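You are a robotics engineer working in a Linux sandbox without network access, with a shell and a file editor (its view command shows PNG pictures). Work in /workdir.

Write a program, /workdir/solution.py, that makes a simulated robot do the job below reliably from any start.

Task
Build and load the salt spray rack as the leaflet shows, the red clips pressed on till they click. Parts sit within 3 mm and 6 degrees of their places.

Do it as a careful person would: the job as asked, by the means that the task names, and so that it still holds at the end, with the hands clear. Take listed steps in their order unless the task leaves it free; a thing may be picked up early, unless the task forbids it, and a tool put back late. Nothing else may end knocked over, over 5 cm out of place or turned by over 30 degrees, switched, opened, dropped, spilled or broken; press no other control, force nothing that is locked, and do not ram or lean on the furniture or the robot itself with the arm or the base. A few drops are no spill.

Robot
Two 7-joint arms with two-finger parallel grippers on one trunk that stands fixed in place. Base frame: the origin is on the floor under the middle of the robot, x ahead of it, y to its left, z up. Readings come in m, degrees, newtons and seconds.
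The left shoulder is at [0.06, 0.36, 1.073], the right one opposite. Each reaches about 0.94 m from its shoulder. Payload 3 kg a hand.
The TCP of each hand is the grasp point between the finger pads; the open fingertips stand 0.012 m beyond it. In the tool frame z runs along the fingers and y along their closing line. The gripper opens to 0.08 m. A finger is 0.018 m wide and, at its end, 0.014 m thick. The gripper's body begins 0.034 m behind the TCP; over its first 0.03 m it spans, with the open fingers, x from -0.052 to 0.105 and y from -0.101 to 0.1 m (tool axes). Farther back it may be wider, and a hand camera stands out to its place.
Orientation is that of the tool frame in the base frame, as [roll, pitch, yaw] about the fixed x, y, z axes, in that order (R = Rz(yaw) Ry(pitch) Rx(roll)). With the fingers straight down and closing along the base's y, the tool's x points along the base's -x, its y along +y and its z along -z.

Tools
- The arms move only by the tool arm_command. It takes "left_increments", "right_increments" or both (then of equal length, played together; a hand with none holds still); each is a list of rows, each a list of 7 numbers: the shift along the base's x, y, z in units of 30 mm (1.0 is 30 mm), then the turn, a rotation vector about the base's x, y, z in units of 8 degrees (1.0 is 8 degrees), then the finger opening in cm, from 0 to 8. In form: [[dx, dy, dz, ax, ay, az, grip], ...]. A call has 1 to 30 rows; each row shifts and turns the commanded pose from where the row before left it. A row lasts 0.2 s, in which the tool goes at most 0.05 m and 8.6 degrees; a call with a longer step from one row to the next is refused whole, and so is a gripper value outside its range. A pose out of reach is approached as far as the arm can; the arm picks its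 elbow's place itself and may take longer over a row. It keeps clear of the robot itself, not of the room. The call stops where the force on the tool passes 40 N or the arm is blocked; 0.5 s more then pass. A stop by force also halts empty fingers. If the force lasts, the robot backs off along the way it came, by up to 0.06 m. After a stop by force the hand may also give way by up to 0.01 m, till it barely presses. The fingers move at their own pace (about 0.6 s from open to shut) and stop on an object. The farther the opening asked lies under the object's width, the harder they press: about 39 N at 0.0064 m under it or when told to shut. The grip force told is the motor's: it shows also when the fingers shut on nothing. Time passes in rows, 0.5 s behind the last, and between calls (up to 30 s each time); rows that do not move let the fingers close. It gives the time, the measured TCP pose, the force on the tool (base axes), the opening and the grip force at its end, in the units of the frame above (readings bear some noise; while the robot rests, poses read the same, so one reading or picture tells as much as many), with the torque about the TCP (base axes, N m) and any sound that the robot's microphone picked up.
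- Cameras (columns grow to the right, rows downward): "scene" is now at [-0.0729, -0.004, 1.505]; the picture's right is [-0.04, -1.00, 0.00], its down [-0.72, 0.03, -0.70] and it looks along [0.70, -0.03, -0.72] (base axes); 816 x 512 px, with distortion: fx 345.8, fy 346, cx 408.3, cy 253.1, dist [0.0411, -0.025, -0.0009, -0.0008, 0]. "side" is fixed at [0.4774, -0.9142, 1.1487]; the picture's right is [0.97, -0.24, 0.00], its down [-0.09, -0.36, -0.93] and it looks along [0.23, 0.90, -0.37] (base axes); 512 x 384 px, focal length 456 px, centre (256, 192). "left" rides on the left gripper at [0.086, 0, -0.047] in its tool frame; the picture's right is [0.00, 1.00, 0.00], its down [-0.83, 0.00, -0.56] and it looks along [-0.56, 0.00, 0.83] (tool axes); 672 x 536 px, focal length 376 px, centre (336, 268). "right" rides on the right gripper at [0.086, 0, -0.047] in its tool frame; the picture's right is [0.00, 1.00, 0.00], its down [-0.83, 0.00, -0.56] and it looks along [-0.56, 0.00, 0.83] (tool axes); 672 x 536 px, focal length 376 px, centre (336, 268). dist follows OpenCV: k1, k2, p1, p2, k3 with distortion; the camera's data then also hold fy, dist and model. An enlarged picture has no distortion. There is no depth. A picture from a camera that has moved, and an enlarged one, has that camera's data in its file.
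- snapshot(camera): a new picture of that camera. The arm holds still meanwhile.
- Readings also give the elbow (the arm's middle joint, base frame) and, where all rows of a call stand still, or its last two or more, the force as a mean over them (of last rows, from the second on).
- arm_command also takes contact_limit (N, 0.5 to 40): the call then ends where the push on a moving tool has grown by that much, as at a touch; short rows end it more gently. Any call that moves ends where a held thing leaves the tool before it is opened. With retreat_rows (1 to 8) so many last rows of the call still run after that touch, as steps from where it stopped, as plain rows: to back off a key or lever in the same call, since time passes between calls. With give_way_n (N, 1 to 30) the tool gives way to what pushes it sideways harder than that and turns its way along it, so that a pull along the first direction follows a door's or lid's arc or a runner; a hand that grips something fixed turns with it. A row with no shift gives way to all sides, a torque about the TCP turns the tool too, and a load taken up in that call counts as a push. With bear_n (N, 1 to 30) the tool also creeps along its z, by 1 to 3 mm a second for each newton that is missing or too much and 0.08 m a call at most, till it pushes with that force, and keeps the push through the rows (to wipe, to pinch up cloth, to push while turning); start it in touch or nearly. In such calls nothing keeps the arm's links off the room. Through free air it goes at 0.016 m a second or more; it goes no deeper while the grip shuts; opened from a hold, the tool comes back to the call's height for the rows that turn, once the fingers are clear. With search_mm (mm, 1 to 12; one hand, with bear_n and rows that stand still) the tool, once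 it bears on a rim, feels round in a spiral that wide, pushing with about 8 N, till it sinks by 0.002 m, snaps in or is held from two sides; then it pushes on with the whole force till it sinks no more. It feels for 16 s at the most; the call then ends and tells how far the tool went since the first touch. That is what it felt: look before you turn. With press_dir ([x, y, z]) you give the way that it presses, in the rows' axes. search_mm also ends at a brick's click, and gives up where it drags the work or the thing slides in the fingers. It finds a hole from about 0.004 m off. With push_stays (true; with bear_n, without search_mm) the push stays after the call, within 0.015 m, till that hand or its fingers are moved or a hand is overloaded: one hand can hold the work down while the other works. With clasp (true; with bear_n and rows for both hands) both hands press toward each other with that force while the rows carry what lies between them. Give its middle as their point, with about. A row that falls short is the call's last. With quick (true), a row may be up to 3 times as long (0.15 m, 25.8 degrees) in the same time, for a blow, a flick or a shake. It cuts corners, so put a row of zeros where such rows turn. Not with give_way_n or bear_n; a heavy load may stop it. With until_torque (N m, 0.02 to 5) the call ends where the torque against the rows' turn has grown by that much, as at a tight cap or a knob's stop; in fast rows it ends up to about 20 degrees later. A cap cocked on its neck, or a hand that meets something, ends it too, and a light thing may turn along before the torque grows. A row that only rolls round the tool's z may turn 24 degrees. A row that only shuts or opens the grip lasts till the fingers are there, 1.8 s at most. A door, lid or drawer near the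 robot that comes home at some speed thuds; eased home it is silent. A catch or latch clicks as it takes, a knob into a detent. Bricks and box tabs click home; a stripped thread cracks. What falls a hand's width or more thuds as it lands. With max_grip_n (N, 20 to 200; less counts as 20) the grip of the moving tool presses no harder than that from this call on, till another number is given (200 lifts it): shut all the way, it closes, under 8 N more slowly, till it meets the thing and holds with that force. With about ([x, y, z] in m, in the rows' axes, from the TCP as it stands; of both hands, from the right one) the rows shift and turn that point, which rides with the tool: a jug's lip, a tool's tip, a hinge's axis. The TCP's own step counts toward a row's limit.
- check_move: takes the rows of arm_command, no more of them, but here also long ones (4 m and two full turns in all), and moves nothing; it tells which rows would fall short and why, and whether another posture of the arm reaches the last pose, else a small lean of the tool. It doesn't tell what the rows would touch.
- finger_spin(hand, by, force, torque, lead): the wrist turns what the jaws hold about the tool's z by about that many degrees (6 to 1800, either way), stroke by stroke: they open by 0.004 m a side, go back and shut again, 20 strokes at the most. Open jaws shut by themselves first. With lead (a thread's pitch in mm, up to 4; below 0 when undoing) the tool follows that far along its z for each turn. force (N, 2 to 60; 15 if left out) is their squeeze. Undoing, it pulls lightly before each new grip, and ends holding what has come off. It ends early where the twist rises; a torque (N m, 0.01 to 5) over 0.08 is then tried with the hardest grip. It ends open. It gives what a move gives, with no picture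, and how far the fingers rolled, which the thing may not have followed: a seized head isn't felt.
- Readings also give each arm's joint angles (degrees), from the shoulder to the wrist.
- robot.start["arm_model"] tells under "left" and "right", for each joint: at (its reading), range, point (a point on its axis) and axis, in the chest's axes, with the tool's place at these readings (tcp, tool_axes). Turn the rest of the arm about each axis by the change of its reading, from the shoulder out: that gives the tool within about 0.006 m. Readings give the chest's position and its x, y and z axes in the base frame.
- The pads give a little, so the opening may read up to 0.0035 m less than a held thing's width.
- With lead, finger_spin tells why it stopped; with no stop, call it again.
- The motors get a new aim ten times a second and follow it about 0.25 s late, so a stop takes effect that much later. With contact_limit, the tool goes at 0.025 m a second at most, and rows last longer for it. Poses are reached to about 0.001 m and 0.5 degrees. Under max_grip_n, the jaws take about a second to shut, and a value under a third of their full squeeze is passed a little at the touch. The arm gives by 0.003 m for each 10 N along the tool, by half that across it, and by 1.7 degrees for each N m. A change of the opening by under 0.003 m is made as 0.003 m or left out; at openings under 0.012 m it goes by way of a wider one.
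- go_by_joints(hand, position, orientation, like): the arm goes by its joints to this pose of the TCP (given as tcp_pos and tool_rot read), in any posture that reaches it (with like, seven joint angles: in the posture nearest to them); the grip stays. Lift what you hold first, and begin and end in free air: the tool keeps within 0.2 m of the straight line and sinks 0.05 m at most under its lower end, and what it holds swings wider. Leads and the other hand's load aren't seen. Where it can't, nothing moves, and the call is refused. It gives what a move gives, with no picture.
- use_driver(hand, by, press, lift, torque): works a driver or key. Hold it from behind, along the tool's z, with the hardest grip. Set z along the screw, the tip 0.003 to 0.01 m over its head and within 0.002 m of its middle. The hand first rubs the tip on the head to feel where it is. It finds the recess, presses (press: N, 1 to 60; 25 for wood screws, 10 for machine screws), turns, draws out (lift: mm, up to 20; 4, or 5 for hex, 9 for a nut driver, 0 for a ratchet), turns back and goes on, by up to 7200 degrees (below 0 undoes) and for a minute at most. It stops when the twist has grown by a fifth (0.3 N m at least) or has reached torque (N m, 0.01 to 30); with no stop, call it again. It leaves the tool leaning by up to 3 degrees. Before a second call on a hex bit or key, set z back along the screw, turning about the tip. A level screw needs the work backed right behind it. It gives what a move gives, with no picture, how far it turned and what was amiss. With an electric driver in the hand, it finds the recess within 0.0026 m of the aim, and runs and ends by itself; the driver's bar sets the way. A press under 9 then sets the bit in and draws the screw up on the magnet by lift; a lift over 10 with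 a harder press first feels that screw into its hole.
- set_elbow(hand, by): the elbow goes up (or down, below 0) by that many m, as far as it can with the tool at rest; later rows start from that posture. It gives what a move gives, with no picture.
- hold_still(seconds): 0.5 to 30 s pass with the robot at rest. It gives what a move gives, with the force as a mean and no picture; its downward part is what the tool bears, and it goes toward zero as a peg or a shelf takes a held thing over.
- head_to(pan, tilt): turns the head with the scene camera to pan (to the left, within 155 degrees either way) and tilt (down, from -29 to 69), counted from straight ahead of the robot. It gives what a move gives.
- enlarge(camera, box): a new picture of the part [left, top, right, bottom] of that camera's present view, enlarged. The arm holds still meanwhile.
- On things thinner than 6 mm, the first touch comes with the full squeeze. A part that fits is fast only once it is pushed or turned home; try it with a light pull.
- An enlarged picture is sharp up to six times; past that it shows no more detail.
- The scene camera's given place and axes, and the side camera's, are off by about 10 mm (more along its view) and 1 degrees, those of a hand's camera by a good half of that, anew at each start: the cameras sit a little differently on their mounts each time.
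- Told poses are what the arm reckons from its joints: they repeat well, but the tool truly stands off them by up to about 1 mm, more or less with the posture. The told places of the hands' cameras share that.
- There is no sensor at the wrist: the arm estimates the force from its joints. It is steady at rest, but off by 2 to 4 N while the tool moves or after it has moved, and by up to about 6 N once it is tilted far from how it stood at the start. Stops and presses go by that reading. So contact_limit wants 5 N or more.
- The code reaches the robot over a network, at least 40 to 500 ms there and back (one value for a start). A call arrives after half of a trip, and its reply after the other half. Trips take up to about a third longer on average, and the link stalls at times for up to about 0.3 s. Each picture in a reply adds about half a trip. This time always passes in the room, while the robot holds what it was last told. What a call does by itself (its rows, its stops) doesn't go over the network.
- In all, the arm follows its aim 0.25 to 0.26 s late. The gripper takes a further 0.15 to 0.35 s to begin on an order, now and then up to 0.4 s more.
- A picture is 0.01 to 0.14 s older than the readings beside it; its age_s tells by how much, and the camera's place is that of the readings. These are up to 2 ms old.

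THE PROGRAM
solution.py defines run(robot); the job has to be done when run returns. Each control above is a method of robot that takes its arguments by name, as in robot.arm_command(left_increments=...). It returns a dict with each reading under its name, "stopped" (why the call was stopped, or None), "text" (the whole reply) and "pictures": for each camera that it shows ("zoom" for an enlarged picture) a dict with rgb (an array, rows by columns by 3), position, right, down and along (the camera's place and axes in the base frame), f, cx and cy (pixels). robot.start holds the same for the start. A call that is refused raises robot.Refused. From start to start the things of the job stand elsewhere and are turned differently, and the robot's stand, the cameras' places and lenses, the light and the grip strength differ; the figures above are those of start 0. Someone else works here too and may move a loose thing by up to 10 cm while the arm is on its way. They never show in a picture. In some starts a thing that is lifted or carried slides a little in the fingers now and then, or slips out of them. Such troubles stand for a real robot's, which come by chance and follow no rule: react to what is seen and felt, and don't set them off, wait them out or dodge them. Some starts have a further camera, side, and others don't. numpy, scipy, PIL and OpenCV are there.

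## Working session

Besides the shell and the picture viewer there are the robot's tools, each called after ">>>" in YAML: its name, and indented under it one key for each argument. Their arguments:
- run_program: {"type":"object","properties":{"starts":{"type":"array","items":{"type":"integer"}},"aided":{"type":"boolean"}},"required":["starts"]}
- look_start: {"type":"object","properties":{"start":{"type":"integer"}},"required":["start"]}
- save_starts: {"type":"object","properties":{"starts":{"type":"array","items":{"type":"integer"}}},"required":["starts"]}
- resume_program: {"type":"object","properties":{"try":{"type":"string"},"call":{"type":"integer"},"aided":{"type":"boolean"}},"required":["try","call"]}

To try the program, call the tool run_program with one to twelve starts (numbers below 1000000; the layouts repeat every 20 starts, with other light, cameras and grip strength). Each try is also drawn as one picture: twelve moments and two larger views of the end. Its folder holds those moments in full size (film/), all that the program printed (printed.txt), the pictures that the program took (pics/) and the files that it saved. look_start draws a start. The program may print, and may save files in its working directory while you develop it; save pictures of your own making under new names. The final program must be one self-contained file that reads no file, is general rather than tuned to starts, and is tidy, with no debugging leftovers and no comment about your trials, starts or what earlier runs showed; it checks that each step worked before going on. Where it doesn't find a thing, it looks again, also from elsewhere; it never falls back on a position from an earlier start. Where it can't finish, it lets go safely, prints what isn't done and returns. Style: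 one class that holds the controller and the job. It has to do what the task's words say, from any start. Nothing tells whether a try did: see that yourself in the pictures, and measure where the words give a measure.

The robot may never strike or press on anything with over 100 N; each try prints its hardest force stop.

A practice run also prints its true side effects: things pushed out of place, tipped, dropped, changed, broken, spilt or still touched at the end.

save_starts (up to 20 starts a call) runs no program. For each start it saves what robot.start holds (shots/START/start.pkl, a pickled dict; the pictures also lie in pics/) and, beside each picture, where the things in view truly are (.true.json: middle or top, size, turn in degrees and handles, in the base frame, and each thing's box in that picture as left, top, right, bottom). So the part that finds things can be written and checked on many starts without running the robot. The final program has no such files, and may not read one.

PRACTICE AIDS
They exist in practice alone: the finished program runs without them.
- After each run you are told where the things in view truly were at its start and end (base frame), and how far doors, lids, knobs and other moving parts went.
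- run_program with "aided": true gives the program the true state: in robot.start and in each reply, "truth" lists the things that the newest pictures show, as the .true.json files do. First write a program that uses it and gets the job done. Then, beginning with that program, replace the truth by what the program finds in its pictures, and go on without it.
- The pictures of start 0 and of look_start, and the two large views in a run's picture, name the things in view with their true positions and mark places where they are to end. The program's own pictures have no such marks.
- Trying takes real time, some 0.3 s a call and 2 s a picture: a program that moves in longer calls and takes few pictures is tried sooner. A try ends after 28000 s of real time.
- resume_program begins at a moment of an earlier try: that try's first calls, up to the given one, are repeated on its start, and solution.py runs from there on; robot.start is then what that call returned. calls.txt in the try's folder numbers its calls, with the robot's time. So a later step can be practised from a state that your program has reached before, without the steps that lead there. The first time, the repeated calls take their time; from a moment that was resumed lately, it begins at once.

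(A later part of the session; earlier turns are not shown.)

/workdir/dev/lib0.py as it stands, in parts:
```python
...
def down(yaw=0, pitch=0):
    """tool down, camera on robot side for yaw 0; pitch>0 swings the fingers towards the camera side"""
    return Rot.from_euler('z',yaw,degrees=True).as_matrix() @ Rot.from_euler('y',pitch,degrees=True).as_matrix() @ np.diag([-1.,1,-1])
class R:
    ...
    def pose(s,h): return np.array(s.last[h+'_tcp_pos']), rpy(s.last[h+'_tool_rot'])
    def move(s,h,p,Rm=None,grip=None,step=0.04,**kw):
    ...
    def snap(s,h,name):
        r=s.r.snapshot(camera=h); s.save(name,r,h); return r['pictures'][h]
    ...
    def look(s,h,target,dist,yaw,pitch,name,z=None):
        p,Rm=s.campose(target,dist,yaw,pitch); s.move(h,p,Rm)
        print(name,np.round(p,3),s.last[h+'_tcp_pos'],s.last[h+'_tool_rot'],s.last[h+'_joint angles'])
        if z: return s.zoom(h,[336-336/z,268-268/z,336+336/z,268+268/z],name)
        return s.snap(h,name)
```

>>> run_program:
  starts: [1]
  aided: true

```text
start 1: the program ran to its end; ended at 63 s after 54 calls; force stops 0; side effects: none; picture: runs/003_start1/film.png
truly, at the start (base frame, m): rack cheek middle [0.695, 0.272, 0.785], turned -95.0 degrees; hanger bar middle [0.797, 0.178, 0.764], turned -95.0 degrees; rack cheek middle [0.689, 0.207, 0.785], turned -95.0 degrees; hanger bar middle [0.927, 0.231, 0.746], turned 109.0 degrees; zinc sample bolt middle [0.919, -0.424, 0.766], turned 91.0 degrees; zinc sample bolt middle [0.727, -0.469, 0.774], turned -15.0 degrees; passivated sample bolt middle [0.693, -0.244, 0.766], turned 44.0 degrees; passivated sample bolt middle [0.715, -0.29, 0.774], turned -90.0 degrees; oxide sample bolt middle [0.696, -0.365, 0.774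], turned 5.0 degrees; oxide sample bolt middle [0.827, -0.443, 0.774], turned 20.0 degrees; fog collector middle [0.785, -0.29, 0.778], turned -90.0 degrees; fog funnel middle [0.905, -0.347, 0.757], turned -20.0 degrees; reference panel middle [0.785, -0.428, 0.783], turned -90.0 degrees; locking clip middle [0.659, 0.337, 0.748], turned -85.0 degrees; locking clip middle [0.629, 0.004, 0.748], turned 132.0 degrees; specimen board middle [0.75, -0.36, 0.756], turned -90.0 degrees
truly, at the end (base frame, m): rack cheek middle [0.695, 0.272, 0.785], turned -95.0 degrees; hanger bar middle [0.797, 0.178, 0.764], turned -95.0 degrees; rack cheek middle [0.689, 0.207, 0.785], turned -95.0 degrees; hanger bar middle [0.927, 0.231, 0.746], turned 109.0 degrees; zinc sample bolt middle [0.919, -0.424, 0.766], turned 91.0 degrees; zinc sample bolt middle [0.727, -0.469, 0.774], turned -15.0 degrees; passivated sample bolt middle [0.693, -0.244, 0.766], turned 44.0 degrees; passivated sample bolt middle [0.715, -0.29, 0.774], turned -90.0 degrees; oxide sample bolt middle [0.696, -0.365, 0.774], turned 5.0 degrees; oxide sample bolt middle [0.827, -0.443, 0.774], turned 20.0 degrees; fog collector middle [0.785, -0.29, 0.778], turned -90.0 degrees; fog funnel middle [0.905, -0.347, 0.757], turned -20.0 degrees; reference panel middle [0.785, -0.428, 0.783], turned -90.0 degrees; locking clip middle [0.659, 0.337, 0.748], turned -85.0 degrees; locking clip middle [0.629, 0.004, 0.748], turned 132.0 degrees; specimen board middle [0.75, -0.36, 0.756], turned -90.0 degrees
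.737 -0.09   1.079] [0.737, -0.0898, 1.079] [180.0, 24.8, 179.9] [31.7, 40.6, 7.0, 64.5, -22.8, 56.6, 45.7]
base_top [ 0.804 -0.085  0.963] [0.7513, -0.0876, 1.0553] [-179.6, 12.5, -179.8] [32.0, 62.6, 9.6, 25.7, -15.6, 81.7, 36.6]
base_a [ 0.705 -0.085  0.91 ] [0.7044, -0.0863, 0.9087] [-179.9, 0.3, 179.7] [28.1, 56.5, 12.1, 55.9, -10.9, 68.3, 38.6]
base_b [ 0.741 -0.034  0.91 ] [0.7418, -0.0337, 0.909] [179.7, 0.0, 109.9] [19.2, 59.1, 21.0, 53.0, -19.2, 70.5, -33.2]
base_c [0.648 0.009 0.911] [0.6475, 0.0091, 0.9105] [-179.9, 19.9, 140.6] [11.4, 29.3, 19.4, 111.5, -13.8, 21.5, -0.6]
cheek_top [0.734 0.24  0.913] [0.7295, 0.2386, 0.9176] [-179.9, -32.7, -179.8] [6.1, 71.3, 9.3, 25.0, -2.6, 116.1, 11.5]
cheek_a [0.674 0.333 0.92 ] [0.6732, 0.3322, 0.92] [179.6, 14.8, 99.8] [-26.8, 23.5, 28.1, 115.2, 5.7, 41.2, -85.4]
cheek_b [0.596 0.24  0.92 ] [0.5963, 0.2389, 0.9199] [-179.9, 15.1, 180.0] [4.8, 9.2, 7.4, 137.1, -12.4, 19.4, 23.1]
bar_top [0.841 0.178 0.927] [0.7703, 0.1959, 0.9253] [-179.8, -19.8, 179.8] [8.9, 66.9, 8.9, 31.6, -3.5, 101.1, 13.6]
bar_a [0.872 0.231 0.906] [0.7798, 0.2005, 0.9233] [-179.7, -17.8, 179.8] [9.1, 67.4, 7.3, 30.9, -2.7, 99.3, 12.8]
clip_top [0.703 0.337 0.881] [0.7029, 0.3364, 0.8797] [-180.0, -33.9, -179.9] [-1.5, 54.0, 5.4, 61.8, -2.7, 98.3, 3.5]
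clip_a [0.652 0.374 0.883] [0.6531, 0.3738, 0.883] [179.9, -0.1, 100.0] [-20.2, 23.7, 19.3, 117.8, -12.0, 40.2, -73.3]
clip2_top [0.673 0.004 0.861] [0.6678, 0.0115, 0.8763] [-179.5, -31.3, 179.7] [18.8, 70.6, 19.5, 34.6, -3.0, 103.7, 29.9]
clip2_a [0.611 0.024 0.866] [0.6109, 0.023, 0.867] [179.7, 0.2, 131.7] [7.2, 34.8, 26.5, 105.1, -21.5, 44.8, -3.3]
clip2_b [ 0.609 -0.014  0.866] [0.6097, -0.0143, 0.866] [179.9, -0.2, -137.7] [25.8, 35.0, 9.4, 100.3, -7.4, 45.4, 81.0]
spec_top [ 0.814 -0.36   0.973] [0.7496, -0.378, 0.9884] [179.8, -27.0, 180.0] [-0.4, 62.2, -3.2, 30.4, 2.0, 114.4, -2.0]
spec_a [ 0.687 -0.36   0.961] [0.6874, -0.3604, 0.9612] [-179.9, -0.2, 179.8] [3.3, 20.3, -3.6, 107.9, 1.5, 52.0, -0.7]
funnel_a [ 0.879 -0.347  0.924] [0.8349, -0.3498, 0.9325] [179.9, -7.6, -179.8] [1.4, 68.2, -2.3, 28.7, 2.3, 90.8, 0.1]
coll_a [ 0.736 -0.29   0.909] [0.7355, -0.2901, 0.9091] [-179.7, 5.2, -180.0] [8.9, 30.7, -3.1, 101.3, 1.0, 43.0, 5.6]
bolt_a [ 0.622 -0.244  0.887] [0.6216, -0.2446, 0.8867] [-180.0, 14.8, 179.9] [17.2, 16.5, -5.6, 132.7, -5.4, 16.4, 17.2]
panel_a [ 0.76  -0.471  0.914] [0.7596, -0.4706, 0.9132] [179.8, 5.2, -119.8] [-17.5, 37.2, 9.3, 89.2, -0.8, 52.3, -69.9]
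```

```bash
cd /workdir; cat > dev/mont.py <<'E'
import sys, cv2, numpy as np
# usage: mont.py out cols scale files...
out,cols,sc=sys.argv[1],int(sys.argv[2]),float(sys.argv[3]); fs=sys.argv[4:]
ims=[cv2.imread(f) for f in fs]
H=max(i.shape[0] for i in ims); W=max(i.shape[1] for i in ims)
T=[]
for f,i in zip(fs,ims):
    t=np.zeros((H,W,3),np.uint8); t[:i.shape[0],:i.shape[1]]=i
    t=cv2.resize(t,None,fx=sc,fy=sc,interpolation=cv2.INTER_AREA if sc<1 else cv2.INTER_CUBIC)
    cv2.putText(t,f.split('/')[-1][:-4],(4,16),0,0.55,(0,255,255),1); T.append(t)
while len(T)%cols: T.append(np.zeros_like(T[0]))
cv2.imwrite(out,np.vstack([np.hstack(T[i:i+cols]) for i in range(0,len(T),cols)]))
E
cd runs/003_start1; python3 ../../dev/mont.py ../../tmp/a.png 3 0.9 leafz*.png; python3 ../../dev/mont.py ../../tmp/b.png 2 1 base_topz.png base_a.png base_b.png base_c.png
```

```text
(no output)
```

View /workdir/tmp/a.png

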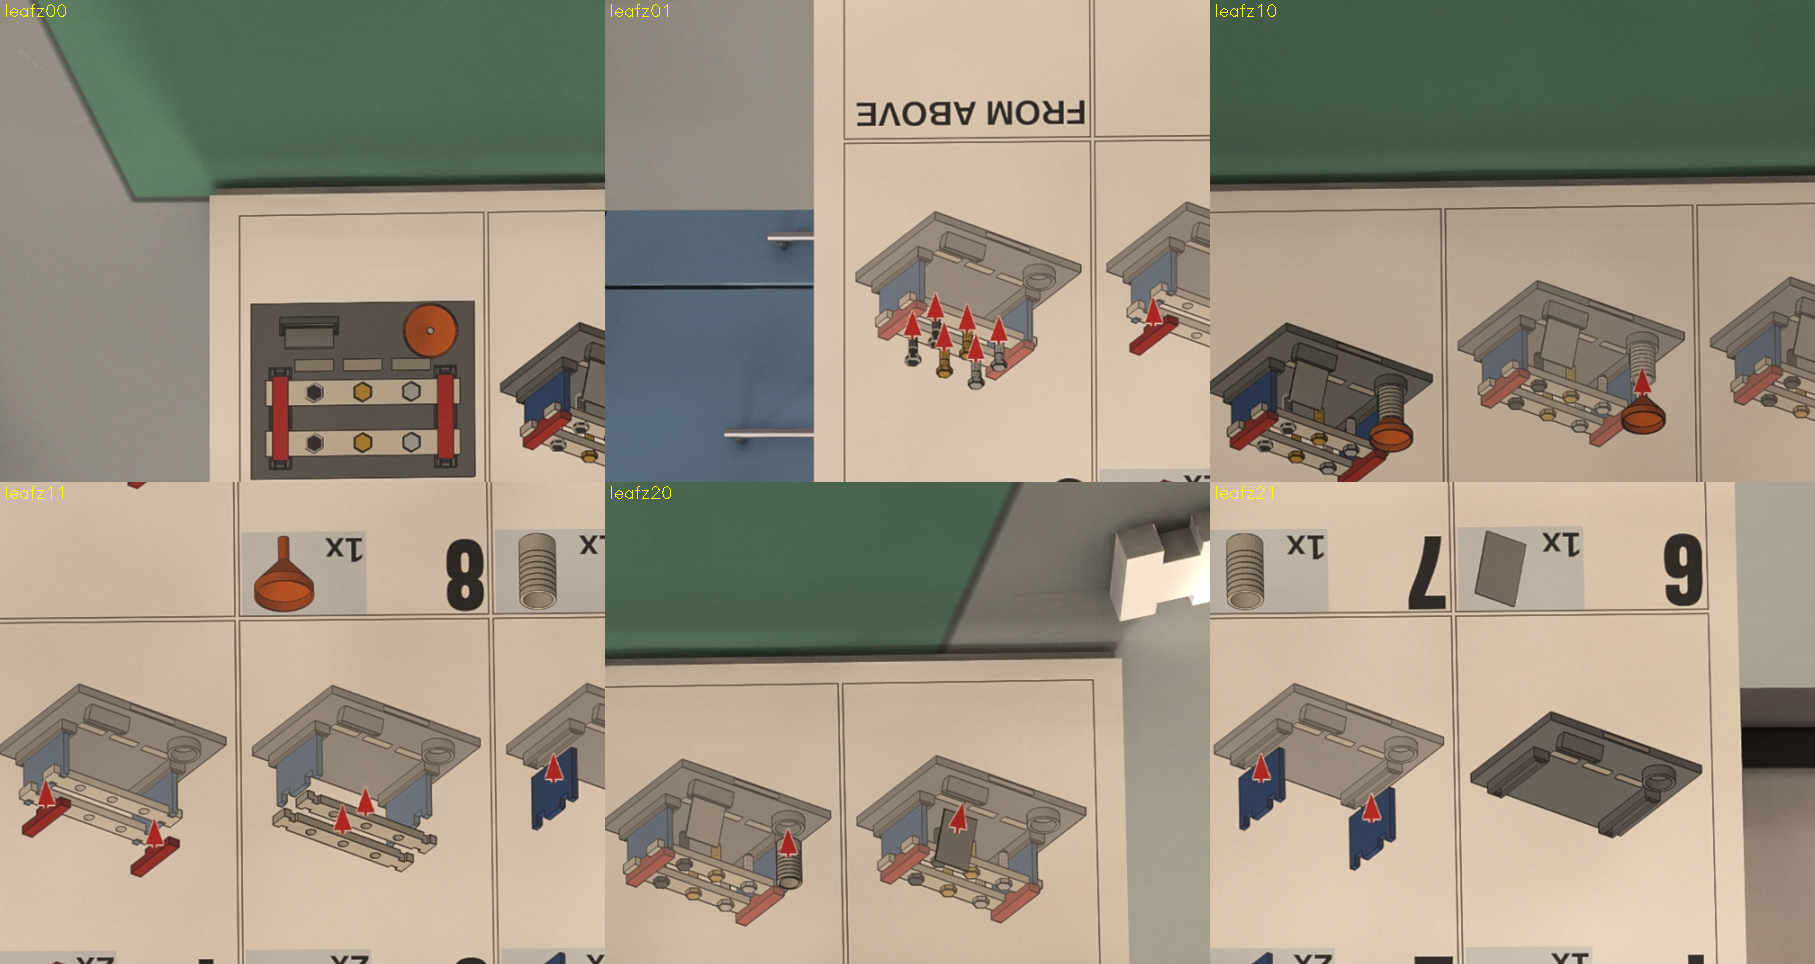

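View /workdir/tmp/b.png

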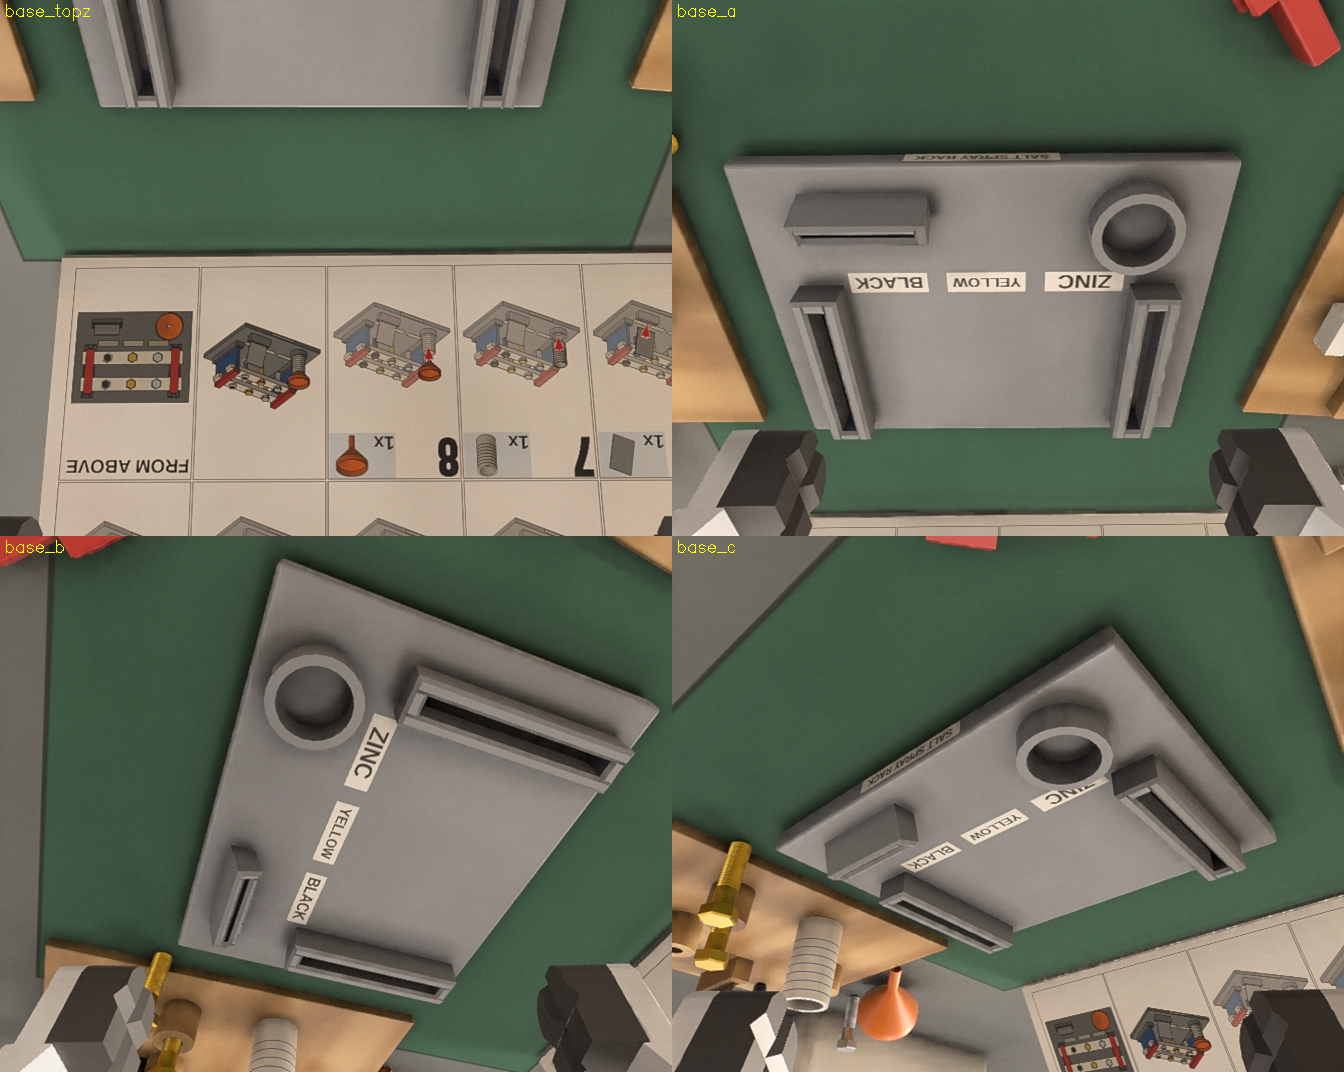

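```bash
cd /workdir/runs/003_start1; python3 ../../dev/mont.py ../../tmp/a.png 3 0.9 cheek_top.png cheek_a.png cheek_b.png clip_top.png clip_a.png clip2_top.png clip2_a.png clip2_b.png bar_top.png; python3 ../../dev/mont.py ../../tmp/b.png 3 0.9 spec_top.png spec_a.png funnel_a.png coll_a.png bolt_a.png panel_a.png
```

```text
(no output)
```

View /workdir/tmp/a.png

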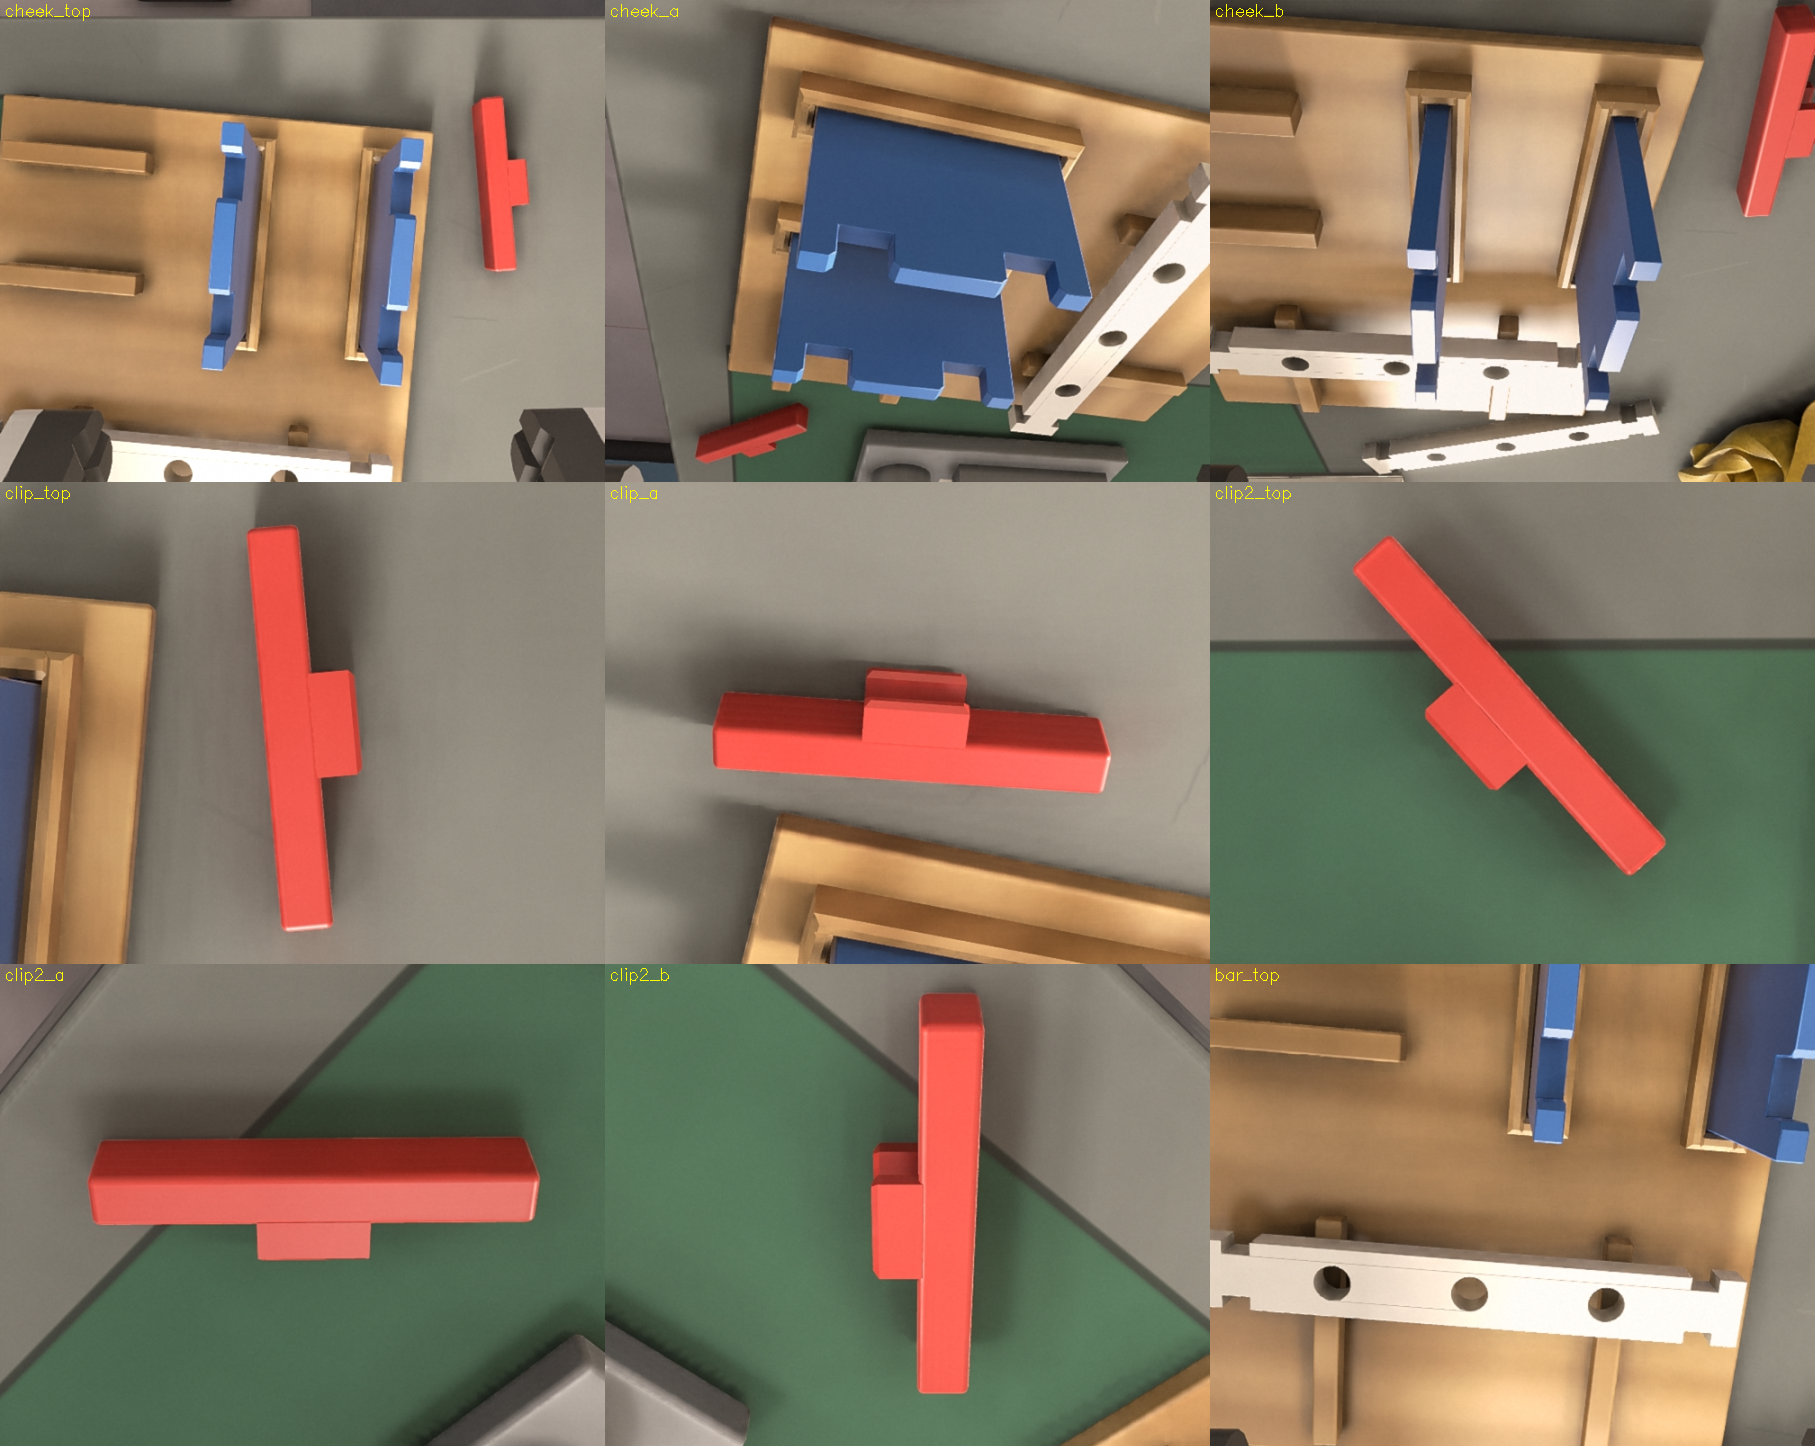

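View /workdir/tmp/b.png

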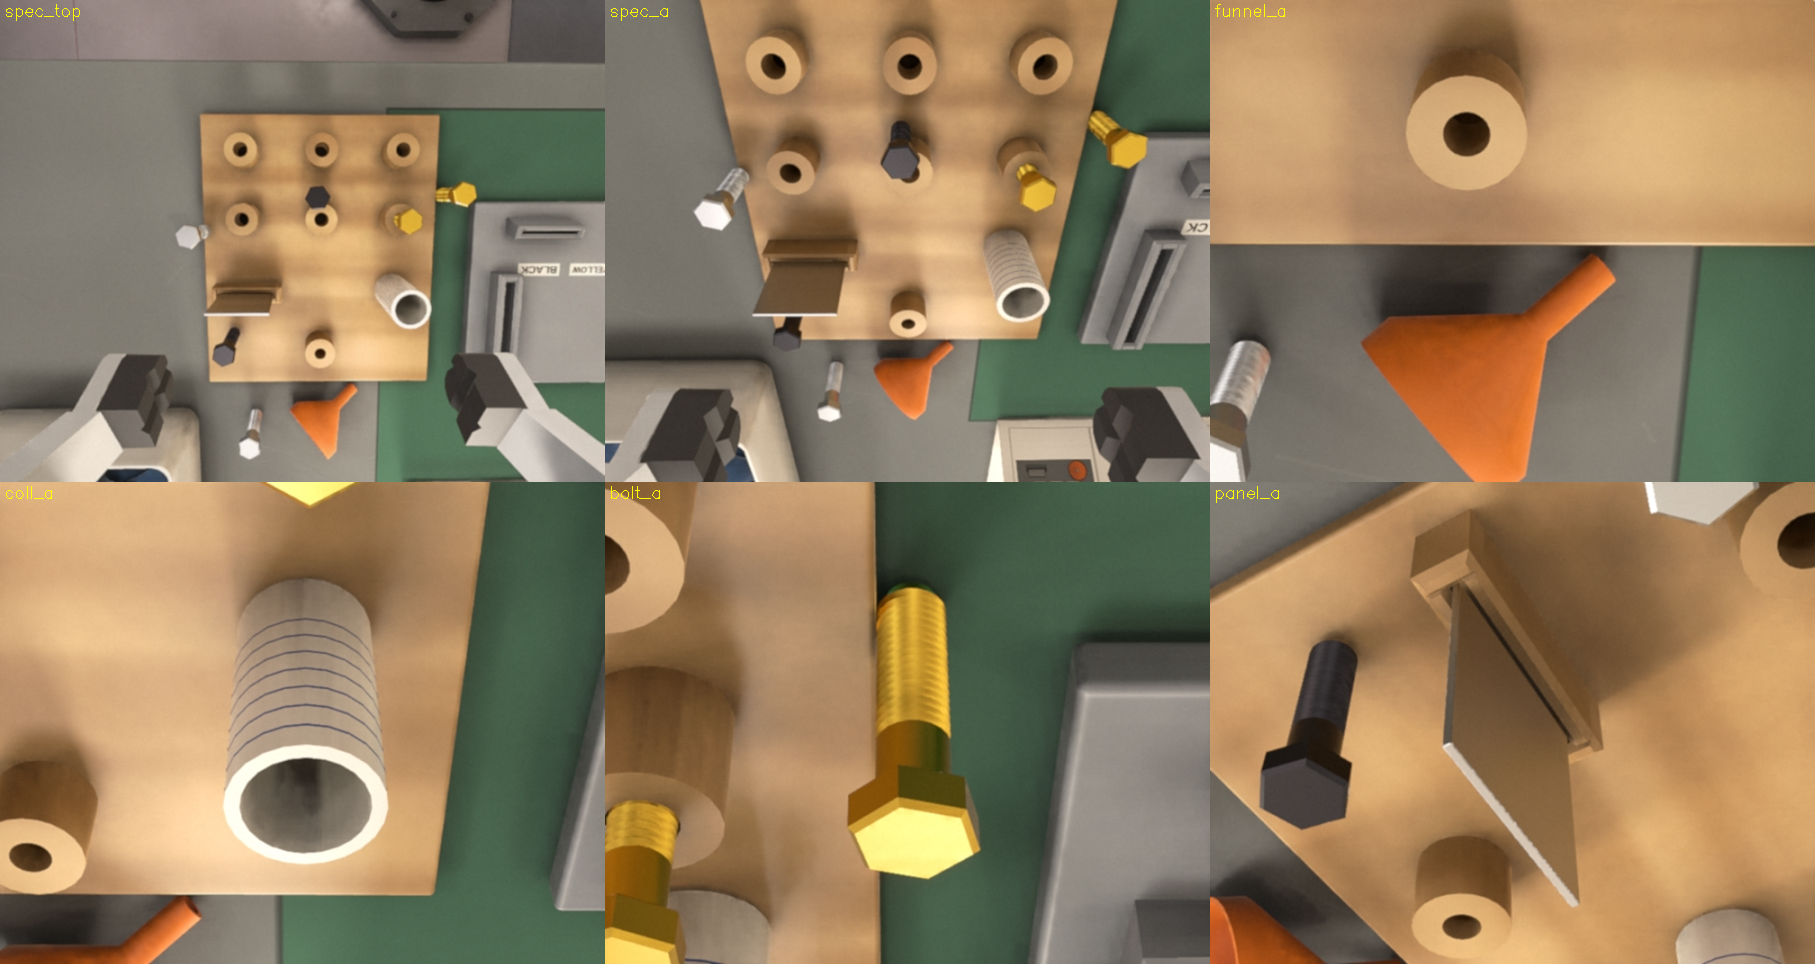

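```bash
cd /workdir; cat dev/lib0.py > solution.py; cat >> solution.py <<'E'
def run(robot):
    s=R(robot)
    # start 17: base about (0.76,0.115)
    r=robot.check_move(left_increments=[[10,0,0,0,0,0,8],[0,0,0,0,0,20,8]]); print({k:v for k,v in r.items() if k!='truth'})
    r=robot.check_move(left_increments=[[-1,0,0,0,0,0,8]]); print({k:v for k,v in r.items() if k!='truth'})
    s.move('right',[0.45,-0.45,1.1])
    B=[0.745,0.115,0.755]
    for i,(d,yaw,pit,z) in enumerate([(0.25,0,20,1.4),(0.25,0,-10,1.5),(0.25,-50,10,1.3),(0.25,-90,0,1.3),(0.25,-90,-20,1.3),(0.22,-130,5,1.2),(0.25,40,5,1.3),(0.25,80,5,1.3)]):
        s.look('left',B,d,yaw,pit,f'b{i}',z)
    s.move('left',[0.6,0.3,1.0],down())
    s.look('left',[0.68,0.46,0.79],0.2,-90,-25,'ch0',2.5)
    s.look('left',[0.68,0.43,0.79],0.2,-60,-5,'ch1',2.0)
    s.look('left',[0.75,0.38,0.76],0.3,0,20,'fb0',1.2)
    s.look('left',[0.75,0.38,0.76],0.3,0,-5,'fb1',1.2)
    s.look('left',[0.75,0.38,0.76],0.3,70,0,'fb2',1.2)
    s.look('left',[0.79,0.30,0.764],0.17,70,0,'bar0',3)
    s.look('left',[0.676,0.338,0.763],0.2,80,-15,'cl0',3)
    s.look('left',[0.676,0.338,0.763],0.2,0,-20,'cl1',4)
    # fingers
    s.move('left',[0.75,0.115,0.95],down(0,20))
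    for g in (8,5,2.5,0):
        s.move('left',s.pose('left')[0],grip=g); s.r.hold_still(seconds=1); s.snap('left',f'fing{g}')
    s.move('left',[0.55,0.12,1.05],down(),grip=8)
    # hand seen from the other hand
    s.look('right',[0.55,0.12,1.12],0.4,90,-45,'hand0')
    s.move('left',[0.55,0.12,1.05],down(-90))
    s.look('right',[0.55,0.12,1.12],0.4,90,-45,'hand1')
    s.move('left',[0.55,0.12,1.05],down(-90),grip=1.5); s.r.hold_still(seconds=1)
    s.look('right',[0.55,0.12,1.07],0.4,90,-55,'hand2',3)
    s.move('left',[0.55,0.12,1.05],down(0),grip=1.5)
    s.look('right',[0.55,0.12,1.07],0.4,90,-55,'hand3',2.5)
    s.move('left',[0.5,0.4,1.05],down(0))
    s.move('right',[0.55,-0.2,1.0],down(0))
    S=[0.75,-0.16,0.76]
    s.look('right',S,0.3,0,20,'sb0',1.2)
    s.look('right',S,0.3,0,-10,'sb1',1.2)
    s.look('right',S,0.3,70,0,'sb2',1.2)
    s.look('right',[0.859,-0.123,0.779],0.25,60,-20,'fun0',3)
    s.look('right',[0.859,-0.123,0.779],0.2,30,10,'fun1',3)
    s.look('right',[0.603,-0.185,0.766],0.2,70,-30,'bolt0',4)
    s.look('right',[0.603,-0.185,0.766],0.2,0,10,'bolt1',4)
    s.look('right',[0.745,0.06,0.76],0.22,90,-15,'slot0',2.5)
    s.look('right',[0.70,0.06,0.76],0.18,70,10,'slot1',3.5)
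E
```

```text
(no output)
```

>>> run_program:
  starts: [17]
  aided: true

```text
start 17: the program ran to its end; ended at 143 s after 82 calls; force stops 0; side effects: none; picture: runs/004_start17/film.png
truly, at the start (base frame, m): rack cheek middle [0.678, 0.464, 0.785], turned -89.0 degrees; hanger bar middle [0.79, 0.381, 0.764], turned -89.0 degrees; rack cheek middle [0.68, 0.399, 0.785], turned -89.0 degrees; hanger bar middle [0.848, 0.382, 0.764], turned -89.0 degrees; zinc sample bolt middle [0.603, -0.185, 0.766], turned 175.0 degrees; zinc sample bolt middle [0.694, -0.226, 0.774], turned 28.0 degrees; passivated sample bolt middle [0.609, -0.069, 0.766], turned -144.0 degrees; passivated sample bolt middle [0.715, -0.09, 0.774], turned -90.0 degrees; oxide sample bolt middle [0.801, -0.134, 0.774], turned -176.0 degrees; oxide sample bolt middle [0.92, -0.244, 0.766], turned 52.0 degrees; fog collector middle [0.785, -0.09, 0.778], turned -90.0 degrees; fog funnel middle [0.859, -0.123, 0.779], turned -96.0 degrees; reference panel middle [0.785, -0.228, 0.783], turned -90.0 degrees; locking clip middle [0.676, 0.338, 0.763], turned -89.0 degrees; locking clip middle [0.629, 0.214, 0.748], turned -45.0 degrees; frame board middle [0.745, 0.38, 0.751], turned -89.0 degrees
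truly, at the end (base frame, m): rack cheek middle [0.678, 0.464, 0.785], turned -89.0 degrees; hanger bar middle [0.79, 0.381, 0.764], turned -89.0 degrees; rack cheek middle [0.68, 0.399, 0.785], turned -89.0 degrees; hanger bar middle [0.848, 0.382, 0.764], turned -89.0 degrees; zinc sample bolt middle [0.603, -0.185, 0.766], turned 175.0 degrees; zinc sample bolt middle [0.694, -0.226, 0.774], turned 28.0 degrees; passivated sample bolt middle [0.609, -0.069, 0.766], turned -144.0 degrees; passivated sample bolt middle [0.715, -0.09, 0.774], turned -90.0 degrees; oxide sample bolt middle [0.801, -0.134, 0.774], turned -176.0 degrees; oxide sample bolt middle [0.92, -0.244, 0.766], turned 52.0 degrees; fog collector middle [0.785, -0.09, 0.778], turned -90.0 degrees; fog funnel middle [0.859, -0.123, 0.779], turned -96.0 degrees; reference panel middle [0.785, -0.228, 0.783], turned -90.0 degrees; locking clip middle [0.676, 0.338, 0.763], turned -89.0 degrees; locking clip middle [0.629, 0.214, 0.748], turned -45.0 degrees; rack base middle [0.79, 0.1, 0.757], turned -90.0 degrees
 78.8, 12.9, 58.7, 94.8]
ch0 [0.68  0.534 0.886] [0.6794, 0.5333, 0.8855] [180.0, 25.0, 89.6] [-21.3, 34.4, 0.1, 96.9, 26.7, 61.2, -127.2]
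ch1 [0.662 0.462 0.906] [0.6623, 0.462, 0.9059] [179.8, 5.1, 120.7] [-1.0, 22.3, -9.8, 115.0, 12.7, 41.7, -78.8]
fb0 [0.741 0.38  0.977] [0.7411, 0.3795, 0.9768] [-179.9, -20.0, 179.8] [10.7, 45.6, -19.7, 63.9, 11.9, 92.6, -7.7]
fb1 [0.65  0.38  0.953] [0.6506, 0.3797, 0.9538] [-180.0, 5.0, 179.8] [20.0, 14.4, -22.5, 120.9, 8.6, 41.1, -8.0]
fb2 [0.722 0.302 0.961] [0.7216, 0.3024, 0.9602] [179.8, -0.1, -109.9] [30.8, 29.8, -30.1, 98.0, 17.3, 57.0, 64.6]
bar0 [0.787 0.291 0.858] [0.7863, 0.2915, 0.8585] [-179.8, 0.0, -109.9] [23.7, 49.4, -24.4, 80.2, 22.6, 55.0, 63.9]
cl0 [0.666 0.283 0.871] [0.6668, 0.283, 0.8698] [-179.9, 14.9, -99.9] [49.0, 34.4, -40.8, 113.8, 10.5, 40.1, 85.4]
cl1 [0.611 0.338 0.865] [0.6111, 0.3378, 0.8652] [-180.0, 20.2, 179.9] [7.4, 17.2, -4.4, 139.9, 2.6, 2.8, 0.7]
hand0 [ 0.55  -0.179  1.223] [0.5486, -0.1807, 1.2228] [179.8, 44.7, -90.1] [35.6, -14.4, -26.3, 118.7, 40.3, 70.9, -93.0]
hand1 [ 0.55  -0.179  1.223] [0.5503, -0.1775, 1.2231] [179.9, 44.8, -90.0] [35.8, -14.0, -26.2, 118.3, 40.5, 70.8, -92.9]
hand2 [ 0.55  -0.192  1.119] [0.5497, -0.1924, 1.1185] [-179.4, 55.5, -89.3] [35.8, -9.0, -31.6, 129.4, 57.0, 67.2, -114.1]
hand3 [ 0.55  -0.192  1.119] [0.5499, -0.1922, 1.1188] [179.5, 55.2, -90.7] [35.8, -9.1, -31.4, 129.5, 56.7, 66.9, -113.0]
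sb0 [ 0.741 -0.16   0.977] [0.7413, -0.1601, 0.977] [179.7, -19.7, -179.5] [17.3, 52.7, -5.1, 49.3, 8.8, 97.3, 12.7]
sb1 [ 0.634 -0.16   0.944] [0.6333, -0.1598, 0.9435] [179.7, 9.9, 179.7] [28.4, 15.5, -8.9, 121.4, -1.3, 33.9, 21.4]
sb2 [ 0.722 -0.238  0.961] [0.7215, -0.2371, 0.9624] [-179.7, 0.1, -109.5] [9.3, 27.6, 1.5, 96.4, -0.9, 55.7, -59.3]
fun0 [ 0.806 -0.215  0.91 ] [0.8068, -0.2139, 0.9096] [179.7, 19.6, -120.4] [2.5, 42.6, 8.1, 83.9, 14.8, 42.7, -61.8]
fun1 [ 0.854 -0.126  0.9  ] [0.8367, -0.1548, 0.9033] [178.3, 0.0, -140.2] [15.4, 70.3, -3.2, 30.6, 4.7, 79.9, -26.3]
bolt0 [ 0.575 -0.262  0.855] [0.5757, -0.2618, 0.8541] [-179.9, 29.9, -109.7] [-25.3, 19.4, 33.8, 136.5, 50.7, 21.0, -111.4]
bolt1 [ 0.598 -0.185  0.887] [0.5985, -0.1851, 0.8882] [180.0, -9.8, 179.4] [18.0, 21.8, -0.8, 116.0, 4.2, 51.7, 15.0]
slot0 [ 0.745 -0.011  0.881] [0.7439, -0.0115, 0.8817] [-179.7, 14.9, -89.7] [9.7, 50.8, 20.9, 75.2, -3.1, 49.9, -65.9]
slot1 [0.701 0.063 0.863] [0.7006, 0.062, 0.8619] [179.9, -10.0, -109.9] [31.5, 64.6, 7.1, 46.0, -12.3, 78.2, -31.7]
```

```bash
cd /workdir/runs/004_start17; head -c 1500 printed.txt; echo; grep -ho '{"name": "rack base[^}]*}' *.json | sort | uniq -c | head -3;  grep -ho '"name": "[^"]*"' *.json | sort | uniq -c; python3 ../../dev/mont.py ../../tmp/a.png 4 0.7 hand?.png fing*.png;  python3 ../../dev/mont.py ../../tmp/b.png 4 0.7 b?.png
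```

```text
{'stopped': None, 'text': 'left hand would fall short: row 1, 2 (row 1: the arm is stretched; short by 0.029 m and 0.0 degrees; no clear posture reaches the last pose from here; it does with the tool turned by [13.0, -27.0, 0.0] degrees about the base axes)', 'left hand would fall short': 'row 1, 2 (row 1: the arm is stretched; short by 0.029 m and 0.0 degrees; no clear posture reaches the last pose from here; it does with the tool turned by [13.0, -27.0, 0.0] degrees about the base axes)', 'pictures': {}}
{'stopped': None, 'text': 'every row is in reach', 'every row is in reach': '', 'pictures': {}}
b0 [0.748 0.115 0.924] [0.7481, 0.1151, 0.924] [-179.8, -19.9, 179.9] [15.9, 64.6, 5.1, 35.8, 1.9, 98.5, 18.8]
b1 [0.664 0.115 0.903] [0.664, 0.1151, 0.903] [179.7, 10.0, -179.8] [22.0, 25.9, 0.6, 111.6, -7.9, 33.6, 28.9]
b2 [0.728 0.135 0.922] [0.7284, 0.1352, 0.9221] [-179.8, -10.0, 129.7] [13.2, 42.5, 9.2, 76.5, -11.7, 70.7, -25.0]
b3 [0.745 0.17  0.915] [0.7446, 0.1688, 0.9151] [-180.0, 0.0, 90.0] [1.7, 39.4, 17.5, 86.2, -13.2, 56.4, -67.2]
b4 [0.745 0.221 0.886] [0.7457, 0.2205, 0.8861] [179.8, 20.1, 89.8] [-15.3, 41.2, 27.6, 93.8, 3.1, 46.2, -86.5]
b5 [0.762 0.135 0.893] [0.7609, 0.1347, 0.8928] [180.0, -5.1, 50.4] [3.1, 45.9, 21.0, 79.8, -23.7, 56.6, -98.5]
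b6 [0.714 0.089 0.919] [0.7146, 0.0898, 0.9195] [-179.7, -5.0, -139.7] [23.5, 38.4, -2.6, 84.6, 7.2, 59.2, 57.9]
b7 [0.738 0.075 0.919] [0.7383, 0.0745, 0.9183] [179.9, -5.2, -100.3] [28.3, 42.6, -8.8, 78.8, 12.9, 58.7,
     18 {"name": "rack base", "centre": [0.79, 0.1, 0.757], "size": [0.23, 0.18, 0.035], "yaw": -90.0, "tilt": 0, "foot_top_z": [0.74, 0.775]}
     33 "name": "fog collector"
     33 "name": "fog funnel"
      8 "name": "frame board"
     66 "name": "hanger bar"
     66 "name": "locking clip"
     66 "name": "oxide sample bolt"
     66 "name": "passivated sample bolt"
     18 "name": "rack base"
     66 "name": "rack cheek"
     33 "name": "reference panel"
      7 "name": "specimen board"
     66 "name": "zinc sample bolt"
```

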